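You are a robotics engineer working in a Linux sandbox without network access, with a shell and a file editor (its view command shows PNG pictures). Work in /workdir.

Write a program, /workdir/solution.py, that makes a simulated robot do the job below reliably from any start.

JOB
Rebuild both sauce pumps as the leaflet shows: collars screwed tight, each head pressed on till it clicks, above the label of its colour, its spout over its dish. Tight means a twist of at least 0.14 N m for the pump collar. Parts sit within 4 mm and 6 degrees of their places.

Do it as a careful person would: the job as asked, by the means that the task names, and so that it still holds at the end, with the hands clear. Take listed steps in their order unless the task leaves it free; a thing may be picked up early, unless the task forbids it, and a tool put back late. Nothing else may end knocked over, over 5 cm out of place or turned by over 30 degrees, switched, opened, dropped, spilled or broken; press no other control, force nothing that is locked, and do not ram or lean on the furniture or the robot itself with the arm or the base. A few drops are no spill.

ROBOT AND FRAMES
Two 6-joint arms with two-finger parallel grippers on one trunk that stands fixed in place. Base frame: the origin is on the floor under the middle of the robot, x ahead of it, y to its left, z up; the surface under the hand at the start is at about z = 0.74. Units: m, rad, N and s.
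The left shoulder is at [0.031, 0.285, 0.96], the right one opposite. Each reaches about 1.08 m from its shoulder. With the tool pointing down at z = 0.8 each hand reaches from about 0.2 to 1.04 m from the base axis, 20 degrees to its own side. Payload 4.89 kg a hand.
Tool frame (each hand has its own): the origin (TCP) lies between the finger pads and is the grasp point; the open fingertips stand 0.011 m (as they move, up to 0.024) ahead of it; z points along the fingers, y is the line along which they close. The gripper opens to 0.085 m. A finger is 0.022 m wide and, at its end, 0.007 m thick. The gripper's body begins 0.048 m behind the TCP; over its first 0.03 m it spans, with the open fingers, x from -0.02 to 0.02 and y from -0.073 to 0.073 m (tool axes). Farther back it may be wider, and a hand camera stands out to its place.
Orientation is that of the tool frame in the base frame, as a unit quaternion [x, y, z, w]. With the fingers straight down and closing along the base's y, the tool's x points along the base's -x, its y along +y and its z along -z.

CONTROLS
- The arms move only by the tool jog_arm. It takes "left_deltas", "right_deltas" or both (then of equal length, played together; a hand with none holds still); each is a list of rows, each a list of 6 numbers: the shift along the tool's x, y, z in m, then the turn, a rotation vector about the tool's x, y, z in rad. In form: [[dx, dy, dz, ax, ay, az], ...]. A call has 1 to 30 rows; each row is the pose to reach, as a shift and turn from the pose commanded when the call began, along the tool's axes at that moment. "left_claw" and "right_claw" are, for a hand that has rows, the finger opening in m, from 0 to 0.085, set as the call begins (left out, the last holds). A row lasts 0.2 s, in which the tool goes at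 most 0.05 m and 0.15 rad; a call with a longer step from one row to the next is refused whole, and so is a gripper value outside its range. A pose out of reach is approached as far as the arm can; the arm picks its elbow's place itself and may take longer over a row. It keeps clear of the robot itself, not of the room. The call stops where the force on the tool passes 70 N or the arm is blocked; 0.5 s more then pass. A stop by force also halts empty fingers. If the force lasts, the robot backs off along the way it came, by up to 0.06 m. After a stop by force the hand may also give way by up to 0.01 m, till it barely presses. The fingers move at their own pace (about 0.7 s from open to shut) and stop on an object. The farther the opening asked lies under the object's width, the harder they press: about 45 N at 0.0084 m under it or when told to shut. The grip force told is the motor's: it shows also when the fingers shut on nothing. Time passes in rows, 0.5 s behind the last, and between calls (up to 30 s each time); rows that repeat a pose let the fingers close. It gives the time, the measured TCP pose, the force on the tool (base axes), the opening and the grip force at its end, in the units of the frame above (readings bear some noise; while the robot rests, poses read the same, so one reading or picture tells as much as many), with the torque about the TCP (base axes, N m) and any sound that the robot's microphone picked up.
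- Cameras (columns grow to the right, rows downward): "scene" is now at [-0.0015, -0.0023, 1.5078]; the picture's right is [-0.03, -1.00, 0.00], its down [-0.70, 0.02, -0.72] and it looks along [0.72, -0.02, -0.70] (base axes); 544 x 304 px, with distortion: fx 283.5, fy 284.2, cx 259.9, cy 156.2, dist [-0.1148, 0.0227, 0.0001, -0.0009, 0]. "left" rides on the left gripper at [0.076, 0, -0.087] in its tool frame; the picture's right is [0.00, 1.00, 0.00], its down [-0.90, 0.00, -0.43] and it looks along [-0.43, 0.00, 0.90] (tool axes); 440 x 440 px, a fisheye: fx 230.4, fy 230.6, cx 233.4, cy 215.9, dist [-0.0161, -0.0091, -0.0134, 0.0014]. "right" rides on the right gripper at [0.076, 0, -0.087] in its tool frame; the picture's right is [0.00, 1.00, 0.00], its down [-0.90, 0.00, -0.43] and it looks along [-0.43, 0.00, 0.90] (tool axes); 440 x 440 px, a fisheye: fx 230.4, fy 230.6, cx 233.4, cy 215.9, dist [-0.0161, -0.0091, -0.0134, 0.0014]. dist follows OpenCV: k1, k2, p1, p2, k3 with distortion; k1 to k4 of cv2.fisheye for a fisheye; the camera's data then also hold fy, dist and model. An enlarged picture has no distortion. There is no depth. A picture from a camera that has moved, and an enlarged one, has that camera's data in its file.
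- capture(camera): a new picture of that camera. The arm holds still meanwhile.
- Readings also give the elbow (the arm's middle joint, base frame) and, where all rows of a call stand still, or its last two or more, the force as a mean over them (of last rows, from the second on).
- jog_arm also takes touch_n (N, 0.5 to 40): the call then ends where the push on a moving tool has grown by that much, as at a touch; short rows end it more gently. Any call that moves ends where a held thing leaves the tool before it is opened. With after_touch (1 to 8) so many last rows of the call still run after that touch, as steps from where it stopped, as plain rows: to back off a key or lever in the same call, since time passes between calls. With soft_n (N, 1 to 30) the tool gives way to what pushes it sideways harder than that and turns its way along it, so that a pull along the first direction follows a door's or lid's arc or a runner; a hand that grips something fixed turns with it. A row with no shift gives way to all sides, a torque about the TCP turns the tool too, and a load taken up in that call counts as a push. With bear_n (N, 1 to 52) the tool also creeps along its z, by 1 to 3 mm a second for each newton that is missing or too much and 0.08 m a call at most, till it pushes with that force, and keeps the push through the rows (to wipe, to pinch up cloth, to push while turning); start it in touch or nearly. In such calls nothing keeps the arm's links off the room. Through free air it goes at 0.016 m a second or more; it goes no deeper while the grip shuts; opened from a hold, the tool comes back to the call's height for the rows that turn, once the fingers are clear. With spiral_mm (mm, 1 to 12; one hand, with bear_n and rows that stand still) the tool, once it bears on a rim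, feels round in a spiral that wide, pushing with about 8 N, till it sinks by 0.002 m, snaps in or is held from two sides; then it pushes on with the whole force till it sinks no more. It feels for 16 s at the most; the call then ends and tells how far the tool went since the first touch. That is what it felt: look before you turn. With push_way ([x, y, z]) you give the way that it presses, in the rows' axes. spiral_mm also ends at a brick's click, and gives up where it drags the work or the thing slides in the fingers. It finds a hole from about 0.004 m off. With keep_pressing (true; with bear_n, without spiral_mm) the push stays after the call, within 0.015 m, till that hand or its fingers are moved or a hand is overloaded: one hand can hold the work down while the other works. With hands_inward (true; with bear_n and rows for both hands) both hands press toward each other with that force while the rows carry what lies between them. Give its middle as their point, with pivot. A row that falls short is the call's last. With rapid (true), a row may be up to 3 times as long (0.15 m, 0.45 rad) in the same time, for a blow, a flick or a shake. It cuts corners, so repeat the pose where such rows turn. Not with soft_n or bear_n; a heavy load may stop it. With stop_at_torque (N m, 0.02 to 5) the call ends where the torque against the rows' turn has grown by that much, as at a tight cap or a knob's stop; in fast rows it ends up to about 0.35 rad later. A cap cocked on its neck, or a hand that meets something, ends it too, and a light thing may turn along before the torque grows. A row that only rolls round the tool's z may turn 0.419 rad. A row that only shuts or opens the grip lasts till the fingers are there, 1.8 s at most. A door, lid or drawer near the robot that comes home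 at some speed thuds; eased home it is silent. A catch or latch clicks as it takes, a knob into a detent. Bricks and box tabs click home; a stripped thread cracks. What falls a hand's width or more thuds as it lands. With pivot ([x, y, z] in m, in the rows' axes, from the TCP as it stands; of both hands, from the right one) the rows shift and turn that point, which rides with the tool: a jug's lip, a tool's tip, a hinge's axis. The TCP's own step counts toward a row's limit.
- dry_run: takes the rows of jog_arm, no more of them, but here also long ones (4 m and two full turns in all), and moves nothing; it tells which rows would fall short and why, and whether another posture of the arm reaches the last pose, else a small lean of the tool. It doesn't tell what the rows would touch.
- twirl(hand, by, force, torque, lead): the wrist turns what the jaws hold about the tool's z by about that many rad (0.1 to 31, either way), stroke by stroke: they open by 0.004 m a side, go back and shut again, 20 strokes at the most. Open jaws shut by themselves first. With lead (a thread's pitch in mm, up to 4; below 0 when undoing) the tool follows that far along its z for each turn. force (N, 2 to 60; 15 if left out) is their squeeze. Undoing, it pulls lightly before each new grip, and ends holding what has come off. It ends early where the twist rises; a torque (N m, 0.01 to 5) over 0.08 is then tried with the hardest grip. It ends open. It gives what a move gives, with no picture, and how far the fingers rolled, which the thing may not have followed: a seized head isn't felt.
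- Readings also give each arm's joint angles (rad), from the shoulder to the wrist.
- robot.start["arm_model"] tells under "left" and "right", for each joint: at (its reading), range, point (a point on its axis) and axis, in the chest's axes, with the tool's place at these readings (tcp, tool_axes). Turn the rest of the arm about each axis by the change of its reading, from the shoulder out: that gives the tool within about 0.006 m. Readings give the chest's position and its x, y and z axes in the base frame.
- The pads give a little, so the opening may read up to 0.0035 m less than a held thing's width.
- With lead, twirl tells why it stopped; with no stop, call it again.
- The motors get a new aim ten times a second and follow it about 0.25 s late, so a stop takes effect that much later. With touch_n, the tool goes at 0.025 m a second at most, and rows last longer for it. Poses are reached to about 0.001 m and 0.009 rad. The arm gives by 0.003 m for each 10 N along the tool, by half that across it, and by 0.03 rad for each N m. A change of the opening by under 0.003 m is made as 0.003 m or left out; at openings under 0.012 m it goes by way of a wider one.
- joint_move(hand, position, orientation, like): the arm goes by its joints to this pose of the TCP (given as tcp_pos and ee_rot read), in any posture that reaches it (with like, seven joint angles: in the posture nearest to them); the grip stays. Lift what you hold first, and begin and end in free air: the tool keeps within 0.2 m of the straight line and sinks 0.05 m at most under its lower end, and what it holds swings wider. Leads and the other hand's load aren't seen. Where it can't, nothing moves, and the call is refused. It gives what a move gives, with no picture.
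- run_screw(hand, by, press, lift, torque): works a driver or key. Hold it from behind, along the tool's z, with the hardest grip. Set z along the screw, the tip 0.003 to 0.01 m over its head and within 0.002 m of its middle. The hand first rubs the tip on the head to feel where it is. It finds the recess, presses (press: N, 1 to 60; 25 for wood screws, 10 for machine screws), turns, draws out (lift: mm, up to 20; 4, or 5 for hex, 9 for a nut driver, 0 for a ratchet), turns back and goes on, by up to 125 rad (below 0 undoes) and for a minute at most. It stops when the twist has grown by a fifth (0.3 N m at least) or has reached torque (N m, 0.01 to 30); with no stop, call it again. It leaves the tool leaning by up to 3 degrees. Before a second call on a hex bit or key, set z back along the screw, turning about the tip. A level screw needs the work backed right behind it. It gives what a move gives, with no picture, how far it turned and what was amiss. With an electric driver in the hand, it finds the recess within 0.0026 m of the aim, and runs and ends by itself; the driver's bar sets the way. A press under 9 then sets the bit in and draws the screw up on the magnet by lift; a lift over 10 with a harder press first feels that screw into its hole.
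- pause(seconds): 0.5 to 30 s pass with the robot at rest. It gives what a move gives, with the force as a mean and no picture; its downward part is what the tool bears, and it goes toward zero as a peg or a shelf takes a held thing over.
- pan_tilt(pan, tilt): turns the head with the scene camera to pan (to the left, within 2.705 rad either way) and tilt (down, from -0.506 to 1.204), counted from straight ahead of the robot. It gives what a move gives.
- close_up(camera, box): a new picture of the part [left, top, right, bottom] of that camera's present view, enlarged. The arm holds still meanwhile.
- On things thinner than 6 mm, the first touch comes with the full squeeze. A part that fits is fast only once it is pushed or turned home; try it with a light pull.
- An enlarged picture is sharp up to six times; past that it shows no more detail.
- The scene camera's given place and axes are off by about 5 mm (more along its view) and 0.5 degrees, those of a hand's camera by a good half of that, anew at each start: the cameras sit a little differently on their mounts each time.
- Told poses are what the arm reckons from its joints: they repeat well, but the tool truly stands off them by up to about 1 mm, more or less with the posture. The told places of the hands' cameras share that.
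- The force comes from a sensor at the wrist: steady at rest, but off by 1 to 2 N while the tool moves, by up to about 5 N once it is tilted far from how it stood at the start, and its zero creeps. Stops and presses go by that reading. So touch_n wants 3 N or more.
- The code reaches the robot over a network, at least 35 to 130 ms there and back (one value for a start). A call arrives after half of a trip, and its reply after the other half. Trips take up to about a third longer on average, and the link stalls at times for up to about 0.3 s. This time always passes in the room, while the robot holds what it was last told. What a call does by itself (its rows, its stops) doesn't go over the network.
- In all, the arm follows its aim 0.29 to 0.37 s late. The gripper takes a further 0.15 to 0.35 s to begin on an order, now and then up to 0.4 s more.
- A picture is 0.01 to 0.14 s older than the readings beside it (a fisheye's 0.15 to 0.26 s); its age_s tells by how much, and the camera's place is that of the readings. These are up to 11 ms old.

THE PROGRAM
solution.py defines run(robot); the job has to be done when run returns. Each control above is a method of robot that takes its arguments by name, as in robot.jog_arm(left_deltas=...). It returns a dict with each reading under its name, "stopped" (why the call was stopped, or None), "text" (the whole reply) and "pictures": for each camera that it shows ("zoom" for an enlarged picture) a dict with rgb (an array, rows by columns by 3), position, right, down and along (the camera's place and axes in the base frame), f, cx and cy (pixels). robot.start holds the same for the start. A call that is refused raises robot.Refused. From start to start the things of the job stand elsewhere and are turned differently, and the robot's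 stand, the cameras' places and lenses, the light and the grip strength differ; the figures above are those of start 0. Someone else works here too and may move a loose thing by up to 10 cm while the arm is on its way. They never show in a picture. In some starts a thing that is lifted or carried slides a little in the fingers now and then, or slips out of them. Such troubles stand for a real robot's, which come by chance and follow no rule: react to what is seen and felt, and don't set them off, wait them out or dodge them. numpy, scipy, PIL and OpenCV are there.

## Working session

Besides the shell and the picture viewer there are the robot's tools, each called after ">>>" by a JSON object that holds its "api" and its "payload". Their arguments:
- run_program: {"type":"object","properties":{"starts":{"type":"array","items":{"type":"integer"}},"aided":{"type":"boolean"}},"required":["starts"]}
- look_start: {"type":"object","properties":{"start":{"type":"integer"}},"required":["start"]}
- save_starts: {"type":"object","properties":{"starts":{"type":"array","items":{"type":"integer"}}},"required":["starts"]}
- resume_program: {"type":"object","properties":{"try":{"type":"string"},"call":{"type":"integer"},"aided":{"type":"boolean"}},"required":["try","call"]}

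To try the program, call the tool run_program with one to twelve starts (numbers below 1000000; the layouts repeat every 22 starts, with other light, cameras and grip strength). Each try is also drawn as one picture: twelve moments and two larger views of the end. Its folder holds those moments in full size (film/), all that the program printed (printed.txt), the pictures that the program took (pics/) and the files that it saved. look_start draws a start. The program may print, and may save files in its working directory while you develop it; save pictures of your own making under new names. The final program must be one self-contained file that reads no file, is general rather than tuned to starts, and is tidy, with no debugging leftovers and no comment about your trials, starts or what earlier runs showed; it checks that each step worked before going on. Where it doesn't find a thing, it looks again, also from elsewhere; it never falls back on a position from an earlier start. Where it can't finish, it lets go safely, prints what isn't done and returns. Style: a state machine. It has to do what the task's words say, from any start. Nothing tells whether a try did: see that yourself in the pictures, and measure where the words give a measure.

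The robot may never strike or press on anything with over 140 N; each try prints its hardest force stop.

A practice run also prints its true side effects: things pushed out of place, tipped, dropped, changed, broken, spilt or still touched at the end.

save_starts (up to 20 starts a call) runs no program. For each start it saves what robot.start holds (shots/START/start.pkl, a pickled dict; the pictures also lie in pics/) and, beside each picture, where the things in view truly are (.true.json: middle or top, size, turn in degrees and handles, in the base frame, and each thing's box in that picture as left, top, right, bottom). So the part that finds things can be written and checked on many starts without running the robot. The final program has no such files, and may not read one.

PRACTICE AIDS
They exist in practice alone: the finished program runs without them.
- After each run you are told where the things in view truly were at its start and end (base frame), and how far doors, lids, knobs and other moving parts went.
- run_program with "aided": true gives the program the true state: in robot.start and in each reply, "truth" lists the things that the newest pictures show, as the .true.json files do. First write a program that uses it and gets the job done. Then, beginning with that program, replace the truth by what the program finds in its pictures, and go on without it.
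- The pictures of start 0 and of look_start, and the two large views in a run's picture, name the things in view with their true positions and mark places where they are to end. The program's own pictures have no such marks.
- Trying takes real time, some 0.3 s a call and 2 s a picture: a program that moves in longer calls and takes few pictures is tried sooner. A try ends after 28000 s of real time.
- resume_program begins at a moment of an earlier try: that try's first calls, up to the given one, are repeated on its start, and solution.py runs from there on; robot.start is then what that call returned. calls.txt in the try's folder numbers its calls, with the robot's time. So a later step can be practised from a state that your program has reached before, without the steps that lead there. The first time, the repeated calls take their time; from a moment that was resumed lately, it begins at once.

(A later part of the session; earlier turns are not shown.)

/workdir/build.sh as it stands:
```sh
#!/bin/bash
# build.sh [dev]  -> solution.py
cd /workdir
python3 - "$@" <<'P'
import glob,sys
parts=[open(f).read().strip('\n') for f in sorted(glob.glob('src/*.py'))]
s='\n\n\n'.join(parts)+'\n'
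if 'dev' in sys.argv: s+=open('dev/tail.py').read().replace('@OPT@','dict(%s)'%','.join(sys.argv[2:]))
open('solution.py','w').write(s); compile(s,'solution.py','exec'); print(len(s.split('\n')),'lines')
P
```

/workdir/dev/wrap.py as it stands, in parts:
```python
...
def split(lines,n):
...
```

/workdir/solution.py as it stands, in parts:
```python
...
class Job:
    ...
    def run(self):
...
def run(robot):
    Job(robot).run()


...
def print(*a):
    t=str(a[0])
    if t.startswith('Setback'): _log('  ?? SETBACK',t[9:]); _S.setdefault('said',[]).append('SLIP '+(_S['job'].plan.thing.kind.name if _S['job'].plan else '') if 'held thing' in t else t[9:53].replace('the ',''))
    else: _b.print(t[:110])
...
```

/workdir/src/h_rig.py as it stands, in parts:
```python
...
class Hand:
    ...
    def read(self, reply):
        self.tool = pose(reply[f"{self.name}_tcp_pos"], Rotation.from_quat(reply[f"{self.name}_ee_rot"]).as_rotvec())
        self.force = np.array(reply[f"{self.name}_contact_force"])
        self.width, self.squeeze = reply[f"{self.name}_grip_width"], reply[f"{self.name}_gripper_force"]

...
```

>>> {"api": "run_program", "payload": {"starts": [84,85,88,89,90,91], "aided": true}}

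```text
start 84: the program ran to its end; ended at 1145 s after 496 calls; force stops 0; side effects: none; picture: runs/025_start84/film.png
truly, at the start (base frame, m): twin pump stand middle [0.891, 0.036, 0.792], turned -173.0 degrees; pump lid middle [0.816, 0.265, 0.753], turned -10.0 degrees; pump barrel middle [0.801, 0.51, 0.801], turned 4.0 degrees; valve ball middle [0.634, 0.402, 0.748], turned -141.0 degrees; pump spring middle [0.752, 0.406, 0.773], turned -2.0 degrees; pump piston middle [0.96, 0.466, 0.784], turned -40.0 degrees; drip dish middle [0.679, 0.098, 0.748], turned -71.0 degrees; pump lid middle [0.89, -0.163, 0.753], turned -91.0 degrees; pump barrel middle [0.685, -0.12, 0.801], turned 48.0 degrees; pump spring middle [0.648, -0.337, 0.765], turned 29.0 degrees; pump piston middle [1.065, -0.354, 0.785], turned -152.0 degrees; drip dish middle [0.611, -0.007, 0.748], turned 15.0 degrees; pump collar middle [0.647, 0.235, 0.748], turned 120.0 degrees; cream pump head middle [0.728, 0.521, 0.763], turned -179.0 degrees; pump collar middle [0.699, -0.203, 0.748], turned 71.0 degrees; red pump head middle [0.702, -0.418, 0.763], turned -65.0 degrees
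truly, at the end (base frame, m): twin pump stand middle [0.777, 0.07, 0.792], turned -172.0 degrees; pump lid middle [0.838, 0.042, 0.851], turned 7.0 degrees; pump barrel middle [0.839, 0.042, 0.822], turned 95.0 degrees; pump spring middle [0.727, 0.026, 0.81], turned -112.0 degrees; pump piston middle [0.839, 0.042, 0.879], turned -57.0 degrees; drip dish middle [0.713, 0.127, 0.76], turned 27.0 degrees; pump lid middle [0.727, 0.026, 0.851], turned -173.0 degrees; pump barrel middle [0.727, 0.026, 0.822], turned -83.0 degrees; pump spring middle [0.839, 0.043, 0.81], turned 1.0 degrees; pump piston middle [0.727, 0.026, 0.879], turned -123.0 degrees; drip dish middle [0.824, 0.143, 0.76], turned -63.0 degrees; pump collar middle [0.727, 0.026, 0.879], turned -126.0 degrees; cream pump head middle [0.833, 0.083, 0.933], turned -172.0 degrees; pump collar middle [0.839, 0.042, 0.879], turned -104.0 degrees; red pump head middle [0.722, 0.067, 0.933], turned -173.0 degrees
Both pumps are rebuilt.
SLIP barrel; SLIP spring
sim 1145 s, real 1251 s, 496 calls, 173 pics

start 85: the program ran to its end; ended at 987 s after 429 calls; force stops 0; side effects: none; picture: runs/025_start85/film.png
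truly, at the start (base frame, m): twin pump stand middle [0.886, -0.023, 0.792], turned -155.0 degrees; pump lid middle [0.915, 0.212, 0.753], turned -95.0 degrees; pump barrel middle [0.821, 0.481, 0.801], turned -1.0 degrees; valve ball middle [0.663, 0.346, 0.748], turned 9.0 degrees; pump spring middle [0.69, 0.184, 0.765], turned -95.0 degrees; pump piston middle [0.617, 0.252, 0.784], turned 51.0 degrees; drip dish middle [0.674, -0.043, 0.748], turned -28.0 degrees; pump lid middle [0.816, -0.239, 0.753], turned -93.0 degrees; pump barrel middle [0.658, -0.463, 0.801], turned -30.0 degrees; pump spring middle [0.879, -0.434, 0.765], turned -72.0 degrees; pump piston middle [0.966, -0.459, 0.785], turned -145.0 degrees; drip dish middle [0.661, -0.374, 0.748], turned 105.0 degrees; pump collar middle [0.757, 0.183, 0.748], turned -44.0 degrees; cream pump head middle [0.963, 0.323, 0.763], turned 77.0 degrees; pump collar middle [0.67, 0.097, 0.748], turned -103.0 degrees; red pump head middle [0.621, -0.188, 0.763], turned -143.0 degrees
truly, at the end (base frame, m): twin pump stand middle [0.771, -0.027, 0.792], turned -154.0 degrees; pump lid middle [0.737, -0.085, 0.851], turned -155.0 degrees; pump barrel middle [0.737, -0.084, 0.822], turned -66.0 degrees; valve ball middle [0.737, -0.085, 0.775], turned -22.0 degrees; pump spring middle [0.838, -0.036, 0.81], turned -124.0 degrees; pump piston middle [0.736, -0.084, 0.879], turned 23.0 degrees; drip dish middle [0.692, 0.008, 0.76], turned 88.0 degrees; pump lid middle [0.837, -0.035, 0.851], turned -155.0 degrees; pump barrel middle [0.837, -0.036, 0.822], turned -66.0 degrees; pump spring middle [0.738, -0.084, 0.81], turned -75.0 degrees; pump piston middle [0.838, -0.036, 0.879], turned -159.0 degrees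; drip dish middle [0.793, 0.057, 0.76], turned -140.0 degrees; pump collar middle [0.837, -0.036, 0.879], turned 104.0 degrees; cream pump head middle [0.819, 0.001, 0.933], turned -154.0 degrees; pump collar middle [0.737, -0.084, 0.879], turned 86.0 degrees; red pump head middle [0.718, -0.046, 0.933], turned -154.0 degrees
Both pumps are rebuilt.
SLIP piston
sim 987 s, real 1052 s, 429 calls, 145 pics

start 88: the program ran to its end; ended at 1965 s after 845 calls; force stops 0; side effects: none; picture: runs/025_start88/film.png
truly, at the start (base frame, m): twin pump stand middle [0.827, -0.039, 0.792], turned 85.0 degrees; pump lid middle [0.972, 0.196, 0.753], turned 162.0 degrees; pump barrel middle [0.826, 0.341, 0.809], turned 117.0 degrees; valve ball middle [0.957, 0.394, 0.748], turned -33.0 degrees; pump spring middle [0.617, 0.144, 0.765], turned -178.0 degrees; pump piston middle [0.886, 0.43, 0.784], turned 105.0 degrees; drip dish middle [0.695, 0.213, 0.748], turned -59.0 degrees; pump lid middle [0.942, -0.292, 0.753], turned 76.0 degrees; pump barrel middle [0.725, -0.225, 0.801], turned 87.0 degrees; valve ball middle [0.653, -0.18, 0.748], turned 65.0 degrees; pump spring middle [0.783, -0.544, 0.765], turned -2.0 degrees; pump piston middle [0.967, -0.455, 0.785], turned -1.0 degrees; drip dish middle [0.645, -0.418, 0.748], turned 5.0 degrees; pump collar middle [0.667, -0.047, 0.748], turned -62.0 degrees; cream pump head middle [0.715, 0.412, 0.763], turned -94.0 degrees; pump collar middle [0.807, -0.252, 0.748], turned 35.0 degrees
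truly, at the end (base frame, m): twin pump stand middle [0.777, -0.031, 0.792], turned 85.0 degrees; pump lid middle [0.745, 0.028, 0.851], turned 84.0 degrees; pump barrel middle [0.746, 0.029, 0.822], turned 83.0 degrees; pump spring middle [0.736, -0.083, 0.81], turned 166.0 degrees; pump piston middle [0.735, -0.083, 0.879], turned 76.0 degrees; drip dish middle [0.848, 0.019, 0.76], turned -111.0 degrees; pump lid middle [0.735, -0.083, 0.851], turned 84.0 degrees; pump barrel middle [0.735, -0.083, 0.822], turned 85.0 degrees; valve ball middle [0.735, -0.083, 0.775], turned 165.0 degrees; pump spring middle [0.747, 0.03, 0.81], turned 46.0 degrees; pump piston middle [0.746, 0.03, 0.879], turned 39.0 degrees; drip dish middle [0.838, -0.092, 0.76], turned 44.0 degrees; pump collar middle [0.735, -0.083, 0.879], turned 103.0 degrees; cream pump head middle [0.777, -0.087, 0.933], turned 85.0 degrees; pump collar middle [0.746, 0.029, 0.879], turned 60.0 degrees; red pump head middle [0.789, 0.026, 0.931], turned 85.0 degrees
Both pumps are rebuilt.
drop collar. x2
sim 1964 s, real 1930 s, 845 calls, 320 pics

start 89: the program ran to its end; ended at 1239 s after 545 calls; force stops 0; side effects: none; picture: runs/025_start89/film.png
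truly, at the start (base frame, m): twin pump stand middle [0.802, -0.142, 0.792], turned -85.0 degrees; pump lid middle [0.864, 0.088, 0.753], turned 79.0 degrees; pump barrel middle [0.997, 0.254, 0.801], turned 33.0 degrees; valve ball middle [0.925, 0.272, 0.748], turned -168.0 degrees; pump spring middle [0.741, 0.198, 0.773], turned -4.0 degrees; pump piston middle [0.635, 0.17, 0.784], turned -14.0 degrees; drip dish middle [0.632, -0.178, 0.748], turned -28.0 degrees; pump lid middle [0.897, -0.375, 0.753], turned 24.0 degrees; pump barrel middle [1.027, -0.427, 0.801], turned -20.0 degrees; valve ball middle [0.792, -0.336, 0.748], turned -150.0 degrees; pump spring middle [0.843, -0.58, 0.765], turned 130.0 degrees; pump piston middle [0.706, -0.582, 0.785], turned 141.0 degrees; drip dish middle [0.629, 0.018, 0.748], turned -167.0 degrees; pump collar middle [0.88, 0.344, 0.748], turned 131.0 degrees; cream pump head middle [0.725, 0.347, 0.763], turned -154.0 degrees; pump collar middle [0.712, -0.343, 0.748], turned -177.0 degrees
truly, at the end (base frame, m): twin pump stand middle [0.802, -0.142, 0.792], turned -85.0 degrees; pump lid middle [0.843, -0.194, 0.851], turned -86.0 degrees; pump barrel middle [0.834, -0.082, 0.822], turned 4.0 degrees; pump spring middle [0.835, -0.082, 0.81], turned -50.0 degrees; pump piston middle [0.835, -0.083, 0.879], turned -10.0 degrees; drip dish middle [0.741, -0.203, 0.76], turned -38.0 degrees; pump lid middle [0.834, -0.083, 0.851], turned 94.0 degrees; pump spring middle [0.842, -0.194, 0.81], turned 177.0 degrees; pump piston middle [0.843, -0.193, 0.879], turned 158.0 degrees; drip dish middle [0.732, -0.092, 0.76], turned 46.0 degrees; pump collar middle [0.834, -0.082, 0.879], turned -79.0 degrees; cream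 pump head middle [0.793, -0.086, 0.933], turned -85.0 degrees; pump collar middle [0.843, -0.194, 0.879], turned 25.0 degrees; red pump head middle [0.801, -0.196, 0.933], turned -86.0 degrees
Both pumps are rebuilt.
SLIP barrel; drop collar. x2
sim 1239 s, real 1337 s, 545 calls, 196 pics

start 90: the program ran to its end; ended at 1488 s after 674 calls; force stops 0; side effects: none; picture: runs/025_start90/film.png
truly, at the start (base frame, m): twin pump stand middle [0.878, 0.039, 0.792], turned 85.0 degrees; pump lid middle [0.849, 0.256, 0.753], turned -89.0 degrees; pump barrel middle [1.018, 0.355, 0.801], turned -37.0 degrees; valve ball middle [0.679, 0.186, 0.748], turned -158.0 degrees; pump spring middle [0.674, 0.312, 0.751], turned 149.0 degrees; pump piston middle [1.01, 0.198, 0.784], turned 115.0 degrees; drip dish middle [0.697, 0.132, 0.748], turned -4.0 degrees; pump lid middle [0.936, -0.188, 0.753], turned 31.0 degrees; pump barrel middle [0.898, -0.423, 0.801], turned -17.0 degrees; pump spring middle [0.631, -0.177, 0.765], turned 73.0 degrees; pump piston middle [0.972, -0.328, 0.785], turned 91.0 degrees; drip dish middle [0.811, -0.151, 0.748], turned 178.0 degrees; pump collar middle [0.672, 0.259, 0.748], turned -151.0 degrees; cream pump head middle [0.738, 0.511, 0.763], turned 120.0 degrees; pump collar middle [0.651, -0.041, 0.748], turned -131.0 degrees; red pump head middle [0.597, -0.278, 0.763], turned -3.0 degrees
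truly, at the end (base frame, m): twin pump stand middle [0.8, 0.03, 0.792], turned 85.0 degrees; pump lid middle [0.759, -0.023, 0.851], turned 84.0 degrees; pump barrel middle [0.769, 0.089, 0.822], turned -7.0 degrees; pump spring middle [0.76, -0.023, 0.81], turned -111.0 degrees; pump piston middle [0.769, 0.089, 0.879], turned 98.0 degrees; drip dish middle [0.871, 0.079, 0.76], turned -5.0 degrees; pump lid middle [0.769, 0.089, 0.851], turned 84.0 degrees; pump barrel middle [0.759, -0.024, 0.822], turned -94.0 degrees; pump spring middle [0.77, 0.09, 0.81], turned 102.0 degrees; pump piston middle [0.759, -0.023, 0.879], turned 104.0 degrees; drip dish middle [0.862, -0.033, 0.76], turned 128.0 degrees; pump collar middle [0.759, -0.024, 0.879], turned -6.0 degrees; cream pump head middle [0.801, -0.027, 0.933], turned 85.0 degrees; pump collar middle [0.769, 0.089, 0.879], turned 28.0 degrees; red pump head middle [0.811, 0.085, 0.933], turned 85.0 degrees
Both pumps are rebuilt.
drop collar.; SLIP red head; SLIP cream head
sim 1488 s, real 1503 s, 674 calls, 249 pics

start 91: the program ran to its end; ended at 1119 s after 491 calls; force stops 0; side effects: none; picture: runs/025_start91/film.png
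truly, at the start (base frame, m): twin pump stand middle [0.839, -0.074, 0.792], turned -82.0 degrees; pump lid middle [0.798, 0.182, 0.753], turned 0.0 degrees; pump barrel middle [0.918, 0.138, 0.801], turned 103.0 degrees; valve ball middle [0.618, 0.369, 0.748], turned -23.0 degrees; pump spring middle [0.658, 0.165, 0.765], turned -42.0 degrees; pump piston middle [0.699, 0.108, 0.784], turned -71.0 degrees; drip dish middle [0.616, -0.228, 0.748], turned 4.0 degrees; pump lid middle [0.863, -0.282, 0.753], turned 100.0 degrees; pump barrel middle [0.944, -0.536, 0.801], turned -156.0 degrees; valve ball middle [0.834, -0.392, 0.756], turned 58.0 degrees; pump spring middle [0.631, -0.161, 0.765], turned -114.0 degrees; pump piston middle [0.698, -0.288, 0.785], turned -88.0 degrees; drip dish middle [0.666, -0.355, 0.748], turned -15.0 degrees; pump collar middle [0.938, 0.209, 0.748], turned -123.0 degrees; cream pump head middle [0.674, 0.285, 0.765], turned 99.0 degrees; pump collar middle [0.65, -0.069, 0.748], turned -117.0 degrees
truly, at the end (base frame, m): twin pump stand middle [0.812, -0.094, 0.792], turned -81.0 degrees; pump lid middle [0.84, -0.034, 0.851], turned 97.0 degrees; pump barrel middle [0.857, -0.144, 0.822], turned 95.0 degrees; valve ball middle [0.84, -0.035, 0.775], turned 151.0 degrees; pump spring middle [0.857, -0.144, 0.81], turned -18.0 degrees; pump piston middle [0.857, -0.145, 0.879], turned -73.0 degrees; drip dish middle [0.738, -0.049, 0.76], turned -107.0 degrees; pump lid middle [0.857, -0.144, 0.851], turned 97.0 degrees; pump barrel middle [0.84, -0.034, 0.822], turned -174.0 degrees; valve ball middle [0.857, -0.145, 0.775], turned 34.0 degrees; pump spring middle [0.84, -0.035, 0.81], turned -96.0 degrees; pump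 piston middle [0.84, -0.035, 0.879], turned -86.0 degrees; drip dish middle [0.755, -0.16, 0.76], turned -6.0 degrees; pump collar middle [0.84, -0.034, 0.879], turned 123.0 degrees; cream pump head middle [0.799, -0.041, 0.933], turned -81.0 degrees; pump collar middle [0.857, -0.144, 0.879], turned -122.0 degrees
Both pumps are rebuilt.
drop collar. x2
sim 1119 s, real 1158 s, 491 calls, 170 pics
```

```bash
cd /workdir && cp -r src bak/src10 && for s in 84 85 88 89 90 91; do echo "== $s"; grep -h "YAW OFFSET\|^TURN\|DROP\|SETBACK" runs/025_start$s/log.txt | cut -c1-110 | tr '\n' ';'; echo; done; echo; grep -h "^APPROACH\|^SURVEY\|^MAKE\|^RECOVER\|DROP\|SETBACK\|YAW\|^TURN\|^TIGHTEN\|found:" runs/025_start88/log.txt | cut -c1-170 | sed -n '18,80p'
```

```text
== 84
  ?? SETBACK the left arm was stopped: stopped in row 19 (left hand): the held thing left the tool; the comman;  ?? SETBACK the right arm was stopped: stopped in row 17 (right hand): the held thing left the tool; the comm;  YAW OFFSET -10.9;TURN 1054s (real 1085) ;  YAW OFFSET -4.7;TURN 1126s (real 1207) ;
== 85
  ?? SETBACK the right arm was stopped: stopped in row 3 (right hand): the held thing left the tool; the comma;  YAW OFFSET -12.1;TURN 884s (real 905) ;  YAW OFFSET 5.6;TURN 969s (real 1016) ;
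== 88
  DROP collar [787 147 98] stand-rel [182 57 98];  ?? SETBACK drop collar.;  DROP collar [788 -177 175] stand-rel [-144 -26 176];  ?? SETBACK drop collar.;  YAW OFFSET -13.1;TURN 1861s (real 1785) ;  YAW OFFSET 8.4;TURN 1947s (real 1902) ;
== 89
  ?? SETBACK the right arm was stopped: stopped in row 8 (right hand): the held thing left the tool; the comma;  DROP collar [710 -343 119] stand-rel [194 -108 119];  ?? SETBACK drop collar.;  DROP collar [957 131 34] stand-rel [-258 177 34];  ?? SETBACK drop collar.;  YAW OFFSET -11.3;TURN 1142s (real 1171) ;  YAW OFFSET 11.5;TURN 1224s (real 1303) ;
== 90
  DROP collar [712 245 97] stand-rel [208 106 96];  ?? SETBACK drop collar.;  ?? SETBACK the left arm was stopped: stopped in row 4 (left hand): the held thing left the tool; the command;  YAW OFFSET -6.4;TURN 1124s (real 1130) ;  ?? SETBACK the left arm was stopped: stopped in row 11 (left hand): the held thing left the tool; the comman;  YAW OFFSET 12.6;TURN 1470s (real 1477) ;
== 91
  DROP collar [856 -114 206] stand-rel [26 41 206];  ?? SETBACK drop collar.;  DROP collar [871 27 209] stand-rel [-112 76 209];  ?? SETBACK drop collar.;  YAW OFFSET 8.9;TURN 1013s (real 1017) ;  YAW OFFSET -13.6;TURN 1103s (real 1133) ;

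APPROACH 480s (real 440) ball left pitch 0 at [953 391 740] -> ball of the right pump [745 28 766] cost 0.65
APPROACH 515s (real 469) ball right pitch 10 at [655 -177 741] -> ball of the left pump [735 -84 766] cost 1.53
APPROACH 554s (real 504) spring right pitch 0 at [784 -545 741] -> spring of the right pump [745 28 784] cost 0.28
APPROACH 590s (real 538) spring right pitch 0 at [617 144 740] -> spring of the left pump [735 -84 784] cost 0.42
APPROACH 619s (real 563) piston left pitch 0 at [885 428 739] -> piston of the left pump [735 -84 834] cost 0.08
APPROACH 656s (real 595) piston right pitch -10 at [968 -456 740] -> piston of the right pump [745 28 834] cost 0.28
APPROACH 693s (real 630) collar right pitch 0 at [808 -252 740] -> collar of the left pump [735 -83 877] cost 0.09
  DROP collar [788 -177 175] stand-rel [-144 -26 176]
  ?? SETBACK drop collar.
RECOVER 716s (real 648) collar right pitch 0 at [808 -252 739] -> collar of the left pump [735 -83 877] cost 0.09
SURVEY 719s (real 650) 
  found: red head [631 -332 763] 0.62 FALSE; collar [783 121 748] 0.60 lying; collar [770 -200 750] 0.57 lying | true: pump collar [784 121 748] tilt 180; pump collar [77
APPROACH 774s (real 721) collar left pitch -126 at [783 121 757] -> None [721 163 761] cost 4.91
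SURVEY 835s (real 758) 
  found: red head [632 -333 763] 0.61 FALSE; collar [727 155 761] 0.62 lying; collar [771 -200 749] 0.56 lying | true: pump collar [728 155 761] tilt 90; pump collar [770
APPROACH 886s (real 827) collar left pitch -74 at [720 159 761] -> None [730 153 761] cost 2.60
SURVEY 948s (real 867) 
  found: red head [631 -332 763] 0.61 FALSE; collar [723 159 760] 0.64 lying; collar [771 -200 749] 0.60 lying | true: pump collar [723 159 761] tilt 90; pump collar [770
APPROACH 1001s (real 922) collar left pitch -40 at [727 151 760] -> None [725 160 740] cost 1.89
APPROACH 1055s (real 953) collar left pitch 0 at [725 159 739] -> collar of the left pump [736 -83 878] cost 0.19
APPROACH 1091s (real 988) collar right pitch 0 at [736 -84 878] -> collar of the left pump [736 -84 878] cost 0.53
TIGHTEN 1104s (real 994) 
APPROACH 1181s (real 1125) collar right pitch -126 at [771 -200 758] -> None [705 -215 761] cost 4.90
SURVEY 1222s (real 1154) 
  found: red head [632 -333 763] 0.62 FALSE; collar [715 -216 761] 0.60 lying | true: pump collar [715 -216 761] tilt 90
APPROACH 1272s (real 1216) collar right pitch -60 at [707 -216 761] -> None [715 -208 761] cost 1.75
SURVEY 1334s (real 1252) 
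  found: red head [631 -333 763] 0.62 FALSE; collar [718 -221 761] 0.45 lying | true: pump collar [717 -220 761] tilt 90
APPROACH 1386s (real 1317) collar right pitch -74 at [713 -228 761] -> None [715 -208 761] cost 2.66
SURVEY 1451s (real 1358) 
  found: red head [631 -332 763] 0.59 FALSE; collar [718 -221 760] 0.46 lying | true: pump collar [717 -220 761] tilt 90
APPROACH 1504s (real 1419) collar right pitch -74 at [714 -228 760] -> None [715 -208 761] cost 2.69
SURVEY 1566s (real 1461) 
  found: red head [631 -332 763] 0.63 FALSE; collar [709 -213 761] 0.64 lying | true: pump collar [707 -213 761] tilt 90
APPROACH 1619s (real 1515) collar right pitch 60 at [713 -205 761] -> None [710 -215 740] cost 2.42
APPROACH 1668s (real 1549) collar right pitch 0 at [710 -215 740] -> collar of the right pump [745 29 877] cost 0.18
APPROACH 1707s (real 1589) collar right pitch 0 at [747 29 879] -> collar of the right pump [747 29 879] cost 0.54
TIGHTEN 1712s (real 1592) 
APPROACH 1789s (real 1708) red head right pitch 0 at [626 -291 741] -> red head of the right pump [745 29 916] cost 0.05
  YAW OFFSET -13.1
APPROACH 1837s (real 1772) red head left pitch 0 at [746 30 909] -> red head of the right pump [746 30 909] cost 0.00
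TURN 1861s (real 1785) 
APPROACH 1873s (real 1809) cream head left pitch 0 at [756 409 740] -> cream head of the left pump [735 -83 917] cost 0.26
  YAW OFFSET 8.4
APPROACH 1921s (real 1884) cream head right pitch 0 at [735 -83 908] -> cream head of the left pump [735 -83 908] cost 0.00
TURN 1947s (real 1902) 
```

```bash
cd /workdir && sed -n 1,30p src/a_geom.py && cat src/h_rig.py && python - <<'E'
import ast,re,subprocess
subprocess.run(['./build.sh'])
s=open('solution.py').read(); t=ast.parse(s)
print('long lines',[i+1 for i,l in enumerate(s.split('\n')) if len(l)>120])
defs=[n.name for n in ast.walk(t) if isinstance(n,(ast.FunctionDef,ast.ClassDef))]
tops=[x.id for n in t.body if isinstance(n,ast.Assign) for tg in n.targets for x in ast.walk(tg) if isinstance(x,ast.Name)]
imps=[(a.asname or a.name).split('.')[0] for n in t.body if isinstance(n,(ast.Import,ast.ImportFrom)) for a in n.names]
print('unused',[n for n in set(defs+tops+imps) if len(re.findall(r'\b%s\b'%n,s))<2])
print('prints',[l.strip() for l in s.split('\n') if 'print(' in l and 'footprint' not in l])
print('suspect',[l.strip() for l in s.split('\n') if re.search(r'truth|open\(|pickle|TODO|debug|trial run|start \d|layout',l) and 'is_open' not in l])
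print('comments',[l.strip() for l in s.split('\n') if '#' in l and '---' not in l])
E
```

```text
"""Rebuild the two sauce pumps on their stand, in the order of the leaflet.

The hand cameras find the stand and the parts by fitting known shapes to the edges in their
pictures. A planner picks a hand, a grasp and a free way for each part. The state machine at the
end of the file carries out each step, checks it, and looks over the table anew after a setback.
"""

import copy
import enum
import functools
import itertools
import math
from collections import Counter
from typing import NamedTuple

import cv2
import numpy as np
from scipy.ndimage import grey_closing, maximum_filter1d
from scipy.spatial import cKDTree
from scipy.spatial.transform import Rotation

MM = 0.001
UP = np.array([0.0, 0.0, 1.0])
HANDS = ("left", "right")


# ---------------------------------------------------------------------------------------------
# Rigid poses, as 4 x 4 matrices
# ---------------------------------------------------------------------------------------------

# ---------------------------------------------------------------------------------------------
# Moving and looking
# ---------------------------------------------------------------------------------------------

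class Trouble(Exception):
    """A step did not work out."""


class Hand:
    """One arm with its gripper and camera. The load is what it holds, in the tool frame."""

    def __init__(self, robot, name):
        self.robot, self.name, self.side = robot, name, 1 if name == "left" else -1
        self.arm = Arm(robot.start["arm_model"][name], np.array(robot.start["chest position"]))
        self.lens = robot.start["pictures"][name]
        self.read(robot.start)
        self.mount = inverse(self.tool) @ camera_pose(self.lens)
        self.told_mounts = [self.mount]
        self.load = NOTHING

    def read(self, reply):
        self.tool = pose(reply[f"{self.name}_tcp_pos"], Rotation.from_quat(reply[f"{self.name}_ee_rot"]).as_rotvec())
        self.force = np.array(reply[f"{self.name}_contact_force"])
        self.width, self.squeeze = reply[f"{self.name}_grip_width"], reply[f"{self.name}_gripper_force"]

    def fingers(self):
        return fingers(round(max(self.width, 0.0), 3))

    def body(self):
        return gripper(round(max(self.width, 0.0), 3)) + CAMERA_BODY + self.load

    def is_at(self, goal):
        error = inverse(self.tool) @ goal
        return length(error[:3, 3]) < 4 * MM and length(rotation_vector(error)) < 0.03

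    def path(self, corners, step=0.044, turn=0.135):
        """Rows through the corners. Sharp ones and the last are repeated, so that the arm does not cut them."""
        stops, poses = [self.tool, *corners], []
        legs = unit(np.diff([stop[:3, 3] for stop in stops + stops[-1:]], axis=0))
        for start, goal, leg, next_leg in zip(stops, corners, legs, legs[1:]):
            poses += self.arm.line(start, goal, step, turn) + [goal] * bool(leg @ next_leg < 0.85)
        return poses

    def move(self, *corners):
        """Move through free air."""
        for way in (corners, corners[-1:]):
            stopped = jog({self: self.path(way) + [way[-1]]})["stopped"]
            if stopped:
                raise Trouble(f"the {self.name} arm was stopped: {stopped}")
            if self.is_at(corners[-1]):
                return
        raise Trouble(f"the {self.name} arm fell short of its goal")

    def feel(self, *corners, force=6.0):
        """Move slowly; True if something is touched on the way."""
        return bool(jog({self: self.path(corners, 0.01, 0.05)}, touch_n=force)["stopped"])

    def set_opening(self, opening):
        return jog({self: [self.tool]}, **{f"{self.name}_claw": min(opening, WIDE_OPEN)})

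    def picture(self, points, margin):
        """An enlarged picture of the points with a margin round them."""
        seen = local(self.tool @ self.mount, points)
        angles = np.arctan2(length(seen[:, :2]), seen[:, 2])[:, None] * unit(seen[:, :2])
        pixels = np.clip(self.lens["f"] * angles + (self.lens["cx"], self.lens["cy"]), 0, 440)
        half = np.ptp(pixels, axis=0).max() / 2 + self.lens["f"] * math.atan(margin / length(seen).mean())
        half = min(max(half, 37), 170)
        middle = np.clip((pixels.min(axis=0) + pixels.max(axis=0)) / 2, half, 440 - half)
        window = [*(middle - half).tolist(), *(middle + half).tolist()]
        picture = self.robot.close_up(camera=self.name, box=window)["pictures"]["zoom"]
        self.told_mounts.append(inverse(self.tool) @ camera_pose(picture))
        self.tool = camera_pose(picture) @ inverse(np.mean(self.told_mounts, axis=0))
        return picture

    def look(self, points, margin=10 * MM):
        picture = self.picture(points, margin)
        return View(picture, self.tool @ self.mount, self.fingers().moved(self.tool))


def camera_pose(picture):
    return rigid(frame(picture["position"], picture["right"], picture["down"], picture["along"]))


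def jog(paths, **options):
    """Take each hand through its list of poses, until the lists end or the robot stops."""
    count = max(len(path) for path in paths.values())
    for first in range(0, count, 30):
        rows = {}
        for hand, path in paths.items():
            steps = [inverse(hand.tool) @ at for at in (path + path[-1:] * count)[first:min(count, first + 30)]]
            rows[f"{hand.name}_deltas"] = [[*step[:3, 3].tolist(), *rotation_vector(step).tolist()] for step in steps]
        reply = hand.robot.jog_arm(**rows, **options)
        for hand in paths:
            hand.read(reply)
        if reply["stopped"]:
            break
    return reply


def park_pose(hand):
    return pose((0.45, 0.62 * hand.side, 1.12)) @ POINTING_DOWN


def survey_stops(hand, round_number):
    """Points on the table and the tool poses that look at them; each round uses other places."""
    dx, dy = 0.03 * math.sin(2.2 * round_number), 0.05 * math.sin(1.3 * round_number)
    across = np.array([0.27, 0.09, -0.09, -0.27]) + 0.35 * hand.side + dy
    stops = []
    for x, distance, slant, row in ((0.69, 0.39, 0.175, across), (0.99, 0.44, 0.52, across[::-1])):
        for y in row:
            target = np.array([x + dx, y, TABLE])
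            tool = turn_y(CAMERA_PITCH - slant - 0.26) @ POINTING_DOWN
            eye = target + distance * np.array([-math.sin(slant), 0, math.cos(slant)])
            stops.append((target, pose(eye - place(tool, CAMERA[:3, 3])) @ tool))
    return stops
2255 lines
long lines []
unused ['calibrate', '__add__', 'make_room', 'approach', 'inspect', 'recover', 'finish', '__str__', 'release', 'press', 'choose', 'read_labels', 'tighten', 'insert']
prints ['print("Not done: " + ", ".join(missing) if missing else "Both pumps are rebuilt.")', 'print(f"Setback: {reason}.")']
suspect []
comments ['# Rigid poses, as 4 x 4 matrices', '# Solids and shapes', "# The robot's body", "# Fitting a shape's edges to pictures", '# The things on the table', '# Searching the table', '# How the parts are held and where they go', '# Planning', '# Moving and looking', '# The job', '# Helpers', '# States']
```

```bash
cd /workdir && ./build.sh && md5sum solution.py && cp solution.py bak/solution_v1.py
```

```text
2255 lines
1821a9e5b9286bc39a7e467a0f8a8f7f  solution.py
```

>>> {"api": "run_program", "payload": {"starts": [20,21,92,93,94,95,96,97]}}

```text
start 20: the program ran to its end; ended at 880 s after 365 calls; force stops 0; side effects: none; picture: runs/026_start20/film.png
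truly, at the start (base frame, m): twin pump stand middle [0.841, -0.062, 0.792], turned 85.0 degrees; pump lid middle [0.826, 0.169, 0.753], turned 104.0 degrees; pump barrel middle [0.65, 0.247, 0.801], turned 114.0 degrees; valve ball middle [0.792, 0.295, 0.756], turned -157.0 degrees; pump spring middle [0.679, 0.035, 0.765], turned -84.0 degrees; pump piston middle [0.799, 0.401, 0.784], turned -75.0 degrees; drip dish middle [0.661, -0.059, 0.748], turned 164.0 degrees; pump lid middle [0.829, -0.283, 0.753], turned -98.0 degrees; pump barrel middle [0.697, -0.276, 0.801], turned -122.0 degrees; valve ball middle [0.849, -0.541, 0.748], turned 122.0 degrees; pump spring middle [0.671, -0.168, 0.765], turned -158.0 degrees; pump piston middle [0.95, -0.301, 0.785], turned 158.0 degrees; drip dish middle [0.601, -0.239, 0.748], turned 123.0 degrees; pump collar middle [0.67, 0.379, 0.748], turned 146.0 degrees; cream pump head middle [0.952, 0.195, 0.763], turned 14.0 degrees; pump collar middle [0.626, -0.347, 0.748], turned 65.0 degrees
truly, at the end (base frame, m): twin pump stand middle [0.801, -0.113, 0.792], turned 85.0 degrees; pump lid middle [0.77, -0.054, 0.851], turned -97.0 degrees; pump barrel middle [0.77, -0.055, 0.822], turned 84.0 degrees; pump spring middle [0.772, -0.055, 0.81], turned -1.0 degrees; pump piston middle [0.771, -0.055, 0.879], turned -98.0 degrees; drip dish middle [0.872, -0.063, 0.76], turned 159.0 degrees; pump lid middle [0.76, -0.166, 0.851], turned -97.0 degrees; pump barrel middle [0.76, -0.165, 0.822], turned 174.0 degrees; valve ball middle [0.76, -0.165, 0.775], turned 145.0 degrees; pump spring middle [0.759, -0.164, 0.81], turned -154.0 degrees; pump piston middle [0.76, -0.164, 0.879], turned 166.0 degrees; drip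 dish middle [0.862, -0.175, 0.76], turned 118.0 degrees; pump collar middle [0.77, -0.055, 0.879], turned -84.0 degrees; cream pump head middle [0.803, -0.168, 0.931], turned 84.0 degrees; pump collar middle [0.76, -0.165, 0.879], turned -164.0 degrees; red pump head middle [0.813, -0.058, 0.933], turned 85.0 degrees
Both pumps are rebuilt.

start 21: the program ran to its end; ended at 1084 s after 502 calls; force stops 0; side effects: none; picture: runs/026_start21/film.png
truly, at the start (base frame, m): twin pump stand middle [0.902, 0.14, 0.792], turned -99.0 degrees; pump lid middle [0.732, 0.379, 0.753], turned -71.0 degrees; pump barrel middle [0.739, 0.491, 0.809], turned 41.0 degrees; valve ball middle [0.74, 0.15, 0.748], turned -55.0 degrees; pump spring middle [0.917, 0.373, 0.765], turned 179.0 degrees; pump piston middle [0.605, 0.315, 0.784], turned 163.0 degrees; drip dish middle [0.614, 0.232, 0.748], turned 36.0 degrees; pump lid middle [0.891, -0.079, 0.753], turned -171.0 degrees; pump barrel middle [0.627, -0.26, 0.801], turned 161.0 degrees; valve ball middle [0.781, -0.304, 0.748], turned 54.0 degrees; pump spring middle [0.659, -0.318, 0.765], turned 126.0 degrees; pump piston middle [0.627, -0.099, 0.785], turned -111.0 degrees; drip dish middle [0.722, 0.082, 0.748], turned 28.0 degrees; pump collar middle [1.011, 0.514, 0.748], turned 165.0 degrees; cream pump head middle [1.007, 0.564, 0.769], turned 5.0 degrees; pump collar middle [0.681, -0.038, 0.748], turned 27.0 degrees
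truly, at the end (base frame, m): twin pump stand middle [0.839, 0.169, 0.792], turned -99.0 degrees; pump lid middle [0.885, 0.218, 0.851], turned -101.0 degrees; pump barrel middle [0.885, 0.219, 0.822], turned -12.0 degrees; pump spring middle [0.867, 0.108, 0.81], turned 156.0 degrees; pump piston middle [0.867, 0.108, 0.879], turned 155.0 degrees; drip dish middle [0.765, 0.125, 0.76], turned 10.0 degrees; pump lid middle [0.866, 0.108, 0.851], turned 79.0 degrees; pump barrel middle [0.866, 0.108, 0.822], turned -99.0 degrees; valve ball middle [0.866, 0.108, 0.775], turned 130.0 degrees; pump spring middle [0.886, 0.219, 0.81], turned 104.0 degrees; pump piston middle [0.886, 0.219, 0.879], turned -115.0 degrees; drip dish middle [0.784, 0.235, 0.76], turned 3.0 degrees; pump collar middle [0.866, 0.108, 0.879], turned -41.0 degrees; cream pump head middle [0.844, 0.226, 0.933], turned -99.0 degrees; pump collar middle [0.885, 0.219, 0.879], turned 167.0 degrees; red pump head middle [0.825, 0.115, 0.932], turned -99.0 degrees
Setback: there is no way to fit the collar of the right pump.
Both pumps are rebuilt.

start 92: the program ran to its end; ended at 919 s after 418 calls; force stops 0; side effects: none; picture: runs/026_start92/film.png
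truly, at the start (base frame, m): twin pump stand middle [0.844, 0.057, 0.792], turned -80.0 degrees; pump lid middle [0.841, 0.271, 0.753], turned -82.0 degrees; pump barrel middle [0.957, 0.333, 0.801], turned 136.0 degrees; valve ball middle [0.598, 0.316, 0.748], turned -103.0 degrees; pump spring middle [0.781, 0.532, 0.765], turned -51.0 degrees; pump piston middle [0.748, 0.411, 0.792], turned -105.0 degrees; drip dish middle [0.647, 0.07, 0.748], turned 92.0 degrees; pump lid middle [0.818, -0.153, 0.753], turned -88.0 degrees; pump barrel middle [0.697, -0.426, 0.801], turned -29.0 degrees; valve ball middle [0.89, -0.243, 0.756], turned -163.0 degrees; pump spring middle [1.052, -0.294, 0.765], turned -110.0 degrees; pump piston middle [0.888, -0.418, 0.785], turned 70.0 degrees; drip dish middle [0.628, -0.021, 0.748], turned -12.0 degrees; pump collar middle [0.67, 0.22, 0.748], turned 45.0 degrees; cream pump head middle [0.677, 0.332, 0.763], turned 21.0 degrees; pump collar middle [0.64, 0.143, 0.748], turned 74.0 degrees
truly, at the end (base frame, m): twin pump stand middle [0.796, 0.105, 0.792], turned -75.0 degrees; pump lid middle [0.817, 0.169, 0.851], turned 104.0 degrees; pump barrel middle [0.846, 0.062, 0.822], turned -165.0 degrees; valve ball middle [0.817, 0.169, 0.775], turned -112.0 degrees; pump spring middle [0.817, 0.17, 0.81], turned -166.0 degrees; pump piston middle [0.818, 0.169, 0.879], turned -123.0 degrees; drip dish middle [0.748, 0.033, 0.76], turned -102.0 degrees; pump lid middle [0.846, 0.061, 0.851], turned -76.0 degrees; pump barrel middle [0.817, 0.169, 0.822], turned -76.0 degrees; valve ball middle [0.847, 0.062, 0.775], turned -175.0 degrees; pump spring middle [0.847, 0.061, 0.81], turned -110.0 degrees; pump piston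 middle [0.846, 0.062, 0.879], turned 116.0 degrees; drip dish middle [0.718, 0.142, 0.76], turned -146.0 degrees; pump collar middle [0.817, 0.169, 0.879], turned -122.0 degrees; cream pump head middle [0.777, 0.158, 0.932], turned -75.0 degrees; pump collar middle [0.846, 0.062, 0.879], turned -136.0 degrees
Setback: the stand is not where it was.
Both pumps are rebuilt.

start 93: the program ran to its end; ended at 878 s after 368 calls; force stops 0; side effects: none; picture: runs/026_start93/film.png
truly, at the start (base frame, m): twin pump stand middle [0.828, 0.036, 0.792], turned -97.0 degrees; pump lid middle [0.86, 0.28, 0.753], turned -89.0 degrees; pump barrel middle [0.948, 0.421, 0.801], turned 97.0 degrees; pump spring middle [0.689, 0.295, 0.765], turned 103.0 degrees; pump piston middle [0.82, 0.533, 0.749], turned -3.0 degrees; drip dish middle [0.637, 0.124, 0.748], turned 142.0 degrees; pump lid middle [1.02, -0.244, 0.753], turned -74.0 degrees; pump barrel middle [0.77, -0.13, 0.801], turned 10.0 degrees; pump spring middle [0.842, -0.247, 0.773], turned -58.0 degrees; pump piston middle [0.624, -0.229, 0.785], turned -27.0 degrees; drip dish middle [0.761, -0.219, 0.748], turned 34.0 degrees; pump collar middle [0.743, 0.233, 0.748], turned -162.0 degrees; cream pump head middle [0.631, 0.392, 0.763], turned -21.0 degrees; pump collar middle [0.647, -0.008, 0.748], turned 41.0 degrees; red pump head middle [0.719, -0.251, 0.771], turned -100.0 degrees
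truly, at the end (base frame, m): twin pump stand middle [0.81, 0.018, 0.792], turned -95.0 degrees; pump lid middle [0.851, 0.07, 0.851], turned 84.0 degrees; pump barrel middle [0.851, 0.071, 0.822], turned 84.0 degrees; pump spring middle [0.851, 0.071, 0.81], turned 94.0 degrees; pump piston middle [0.841, -0.041, 0.879], turned -78.0 degrees; drip dish middle [0.749, 0.079, 0.76], turned -43.0 degrees; pump lid middle [0.841, -0.041, 0.851], turned -96.0 degrees; pump barrel middle [0.841, -0.041, 0.822], turned -97.0 degrees; pump spring middle [0.842, -0.041, 0.81], turned -33.0 degrees; pump piston middle [0.852, 0.07, 0.879], turned 0.0 degrees; drip dish middle [0.738, -0.033, 0.76], turned -62.0 degrees; pump collar middle [0.851, 0.071, 0.879], turned -50.0 degrees; cream pump head middle [0.81, 0.074, 0.933], turned -95.0 degrees; pump collar middle [0.841, -0.041, 0.879], turned -131.0 degrees; red pump head middle [0.799, -0.037, 0.933], turned -95.0 degrees
Both pumps are rebuilt.

start 94: the program ran to its end; ended at 967 s after 401 calls; force stops 0; side effects: none; picture: runs/026_start94/film.png
truly, at the start (base frame, m): twin pump stand middle [0.843, 0.04, 0.792], turned -95.0 degrees; pump lid middle [0.85, 0.27, 0.753], turned -96.0 degrees; pump barrel middle [0.627, 0.08, 0.801], turned -60.0 degrees; valve ball middle [0.633, 0.179, 0.748], turned -90.0 degrees; pump spring middle [1.077, 0.211, 0.765], turned -66.0 degrees; pump piston middle [0.76, 0.519, 0.784], turned 174.0 degrees; drip dish middle [0.573, 0.256, 0.748], turned 60.0 degrees; pump lid middle [0.962, -0.182, 0.753], turned -6.0 degrees; pump barrel middle [0.626, -0.262, 0.801], turned -27.0 degrees; valve ball middle [0.648, -0.119, 0.748], turned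 63.0 degrees; pump spring middle [1.039, -0.344, 0.765], turned 40.0 degrees; pump piston middle [0.934, -0.417, 0.785], turned 172.0 degrees; drip dish middle [0.638, -0.008, 0.748], turned -115.0 degrees; pump collar middle [0.67, 0.285, 0.748], turned -41.0 degrees; cream pump head middle [0.621, 0.399, 0.753], turned -85.0 degrees; pump collar middle [0.86, -0.125, 0.748], turned -162.0 degrees
truly, at the end (base frame, m): twin pump stand middle [0.799, 0.032, 0.792], turned -94.0 degrees; pump lid middle [0.84, 0.085, 0.851], turned 84.0 degrees; pump barrel middle [0.84, 0.086, 0.822], turned -8.0 degrees; valve ball middle [0.831, -0.027, 0.775], turned -170.0 degrees; pump spring middle [0.831, -0.026, 0.81], turned -92.0 degrees; pump piston middle [0.84, 0.086, 0.879], turned 145.0 degrees; drip dish middle [0.737, 0.093, 0.76], turned -170.0 degrees; pump lid middle [0.831, -0.026, 0.851], turned 84.0 degrees; pump barrel middle [0.831, -0.027, 0.822], turned -6.0 degrees; valve ball middle [0.841, 0.086, 0.775], turned 65.0 degrees; pump spring middle [0.84, 0.085, 0.81], turned 83.0 degrees; pump piston middle [0.831, -0.026, 0.879], turned -147.0 degrees; drip dish middle [0.728, -0.017, 0.76], turned 16.0 degrees; pump collar middle [0.84, 0.086, 0.879], turned 115.0 degrees; cream pump head middle [0.798, 0.089, 0.933], turned -94.0 degrees; pump collar middle [0.831, -0.027, 0.879], turned -33.0 degrees
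Both pumps are rebuilt.

start 95: the program ran to its end; ended at 1019 s after 446 calls; force stops 0; side effects: none; picture: runs/026_start95/film.png
truly, at the start (base frame, m): twin pump stand middle [0.816, -0.016, 0.792], turned -88.0 degrees; pump lid middle [0.94, 0.2, 0.753], turned 1.0 degrees; pump barrel middle [0.632, 0.181, 0.801], turned -83.0 degrees; pump spring middle [0.944, 0.333, 0.751], turned -116.0 degrees; pump piston middle [0.992, 0.37, 0.784], turned -123.0 degrees; drip dish middle [0.643, 0.063, 0.748], turned 43.0 degrees; pump lid middle [0.903, -0.219, 0.753], turned -104.0 degrees; pump barrel middle [0.654, -0.339, 0.801], turned -119.0 degrees; pump spring middle [0.606, -0.028, 0.765], turned -54.0 degrees; pump piston middle [0.658, -0.477, 0.785], turned 150.0 degrees; drip dish middle [0.662, -0.183, 0.748], turned -53.0 degrees; pump collar middle [0.757, 0.445, 0.748], turned -155.0 degrees; cream pump head middle [0.754, 0.428, 0.765], turned -54.0 degrees; pump collar middle [0.922, -0.4, 0.748], turned -97.0 degrees; red pump head middle [0.982, -0.322, 0.763], turned 91.0 degrees
truly, at the end (base frame, m): twin pump stand middle [0.808, -0.007, 0.792], turned -89.0 degrees; pump lid middle [0.844, 0.049, 0.851], turned -90.0 degrees; pump barrel middle [0.844, 0.05, 0.822], turned -91.0 degrees; pump spring middle [0.844, -0.061, 0.81], turned 44.0 degrees; pump piston middle [0.844, 0.05, 0.879], turned -137.0 degrees; drip dish middle [0.742, -0.064, 0.76], turned -121.0 degrees; pump lid middle [0.845, -0.063, 0.851], turned -90.0 degrees; pump barrel middle [0.845, -0.062, 0.822], turned -92.0 degrees; pump spring middle [0.844, 0.049, 0.81], turned -56.0 degrees; pump piston middle [0.845, -0.061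, 0.879], turned 179.0 degrees; drip dish middle [0.742, 0.049, 0.76], turned 111.0 degrees; pump collar middle [0.844, 0.05, 0.879], turned -67.0 degrees; cream pump head middle [0.802, 0.048, 0.933], turned -89.0 degrees; pump collar middle [0.845, -0.062, 0.879], turned 98.0 degrees; red pump head middle [0.803, -0.062, 0.933], turned -89.0 degrees
Setback: the cream head is not in the fingers.
Both pumps are rebuilt.

start 96: the program ran to its end; ended at 893 s after 385 calls; force stops 0; side effects: none; picture: runs/026_start96/film.png
truly, at the start (base frame, m): twin pump stand middle [0.9, 0.049, 0.792], turned -82.0 degrees; pump lid middle [0.962, 0.28, 0.753], turned -57.0 degrees; pump barrel middle [0.722, 0.138, 0.801], turned 105.0 degrees; pump spring middle [0.735, 0.302, 0.765], turned 32.0 degrees; pump piston middle [0.988, 0.401, 0.784], turned -116.0 degrees; drip dish middle [0.628, 0.271, 0.748], turned -79.0 degrees; pump lid middle [0.914, -0.169, 0.753], turned 104.0 degrees; pump barrel middle [0.887, -0.423, 0.801], turned 132.0 degrees; valve ball middle [0.619, -0.218, 0.748], turned 136.0 degrees; pump spring middle [0.656, -0.41, 0.765], turned 98.0 degrees; pump piston middle [0.853, -0.308, 0.792], turned 139.0 degrees; drip dish middle [0.732, -0.204, 0.748], turned 116.0 degrees; pump collar middle [0.709, 0.239, 0.748], turned 22.0 degrees; cream pump head middle [0.756, 0.481, 0.765], turned 14.0 degrees; pump collar middle [0.731, -0.413, 0.748], turned -114.0 degrees; red pump head middle [0.675, -0.079, 0.763], turned -171.0 degrees
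truly, at the end (base frame, m): twin pump stand middle [0.79, 0.082, 0.792], turned -83.0 degrees; pump lid middle [0.819, 0.143, 0.851], turned 96.0 degrees; pump barrel middle [0.819, 0.143, 0.822], turned 7.0 degrees; pump spring middle [0.818, 0.143, 0.81], turned 12.0 degrees; pump piston middle [0.818, 0.143, 0.879], turned -128.0 degrees; drip dish middle [0.731, 0.018, 0.76], turned 109.0 degrees; pump lid middle [0.833, 0.032, 0.851], turned 96.0 degrees; pump barrel middle [0.833, 0.031, 0.822], turned -175.0 degrees; valve ball middle [0.833, 0.03, 0.775], turned 117.0 degrees; pump spring middle [0.833, 0.032, 0.81], turned 124.0 degrees; pump piston middle [0.833, 0.031, 0.879], turned 159.0 degrees; drip dish middle [0.717, 0.13, 0.76], turned -116.0 degrees; pump collar middle [0.819, 0.143, 0.879], turned -168.0 degrees; cream pump head middle [0.777, 0.138, 0.933], turned -84.0 degrees; pump collar middle [0.833, 0.031, 0.879], turned 132.0 degrees; red pump head middle [0.792, 0.025, 0.932], turned -82.0 degrees
Both pumps are rebuilt.

start 97: the program ran to its end; ended at 922 s after 355 calls; force stops 0; side effects: none; picture: runs/026_start97/film.png
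truly, at the start (base frame, m): twin pump stand middle [0.82, 0.14, 0.792], turned 90.0 degrees; pump lid middle [0.754, 0.361, 0.753], turned 58.0 degrees; pump barrel middle [0.759, 0.519, 0.809], turned 81.0 degrees; pump spring middle [0.644, 0.517, 0.765], turned 56.0 degrees; pump piston middle [0.672, 0.622, 0.784], turned -135.0 degrees; drip dish middle [0.729, -0.046, 0.748], turned -104.0 degrees; pump lid middle [0.845, -0.072, 0.753], turned 97.0 degrees; pump barrel middle [0.983, -0.132, 0.801], turned 57.0 degrees; valve ball middle [0.824, -0.327, 0.748], turned 41.0 degrees; pump spring middle [0.973, 0.069, 0.765], turned -159.0 degrees; pump piston middle [0.795, -0.197, 0.792], turned 95.0 degrees; drip dish middle [0.635, 0.029, 0.748], turned -125.0 degrees; pump collar middle [0.622, 0.359, 0.748], turned -3.0 degrees; cream pump head middle [0.865, 0.656, 0.763], turned -137.0 degrees; pump collar middle [0.799, -0.349, 0.748], turned 177.0 degrees; red pump head middle [0.681, -0.172, 0.771], turned -25.0 degrees
truly, at the end (base frame, m): twin pump stand middle [0.82, 0.14, 0.792], turned 90.0 degrees; pump lid middle [0.784, 0.084, 0.851], turned 89.0 degrees; pump barrel middle [0.784, 0.083, 0.822], turned 1.0 degrees; pump spring middle [0.784, 0.083, 0.81], turned 6.0 degrees; pump piston middle [0.784, 0.083, 0.879], turned -149.0 degrees; drip dish middle [0.886, 0.085, 0.76], turned -149.0 degrees; pump lid middle [0.783, 0.195, 0.851], turned -91.0 degrees; pump barrel middle [0.783, 0.194, 0.822], turned 0.0 degrees; valve ball middle [0.783, 0.195, 0.775], turned 52.0 degrees; pump spring middle [0.784, 0.195, 0.81], turned -78.0 degrees; pump piston middle [0.783, 0.194, 0.879], turned 131.0 degrees; drip dish middle [0.886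, 0.196, 0.76], turned -125.0 degrees; pump collar middle [0.784, 0.083, 0.879], turned 131.0 degrees; cream pump head middle [0.826, 0.083, 0.933], turned 90.0 degrees; pump collar middle [0.783, 0.194, 0.879], turned 27.0 degrees; red pump head middle [0.825, 0.194, 0.933], turned 90.0 degrees
Setback: the right arm fell short of its goal.
Both pumps are rebuilt.
```

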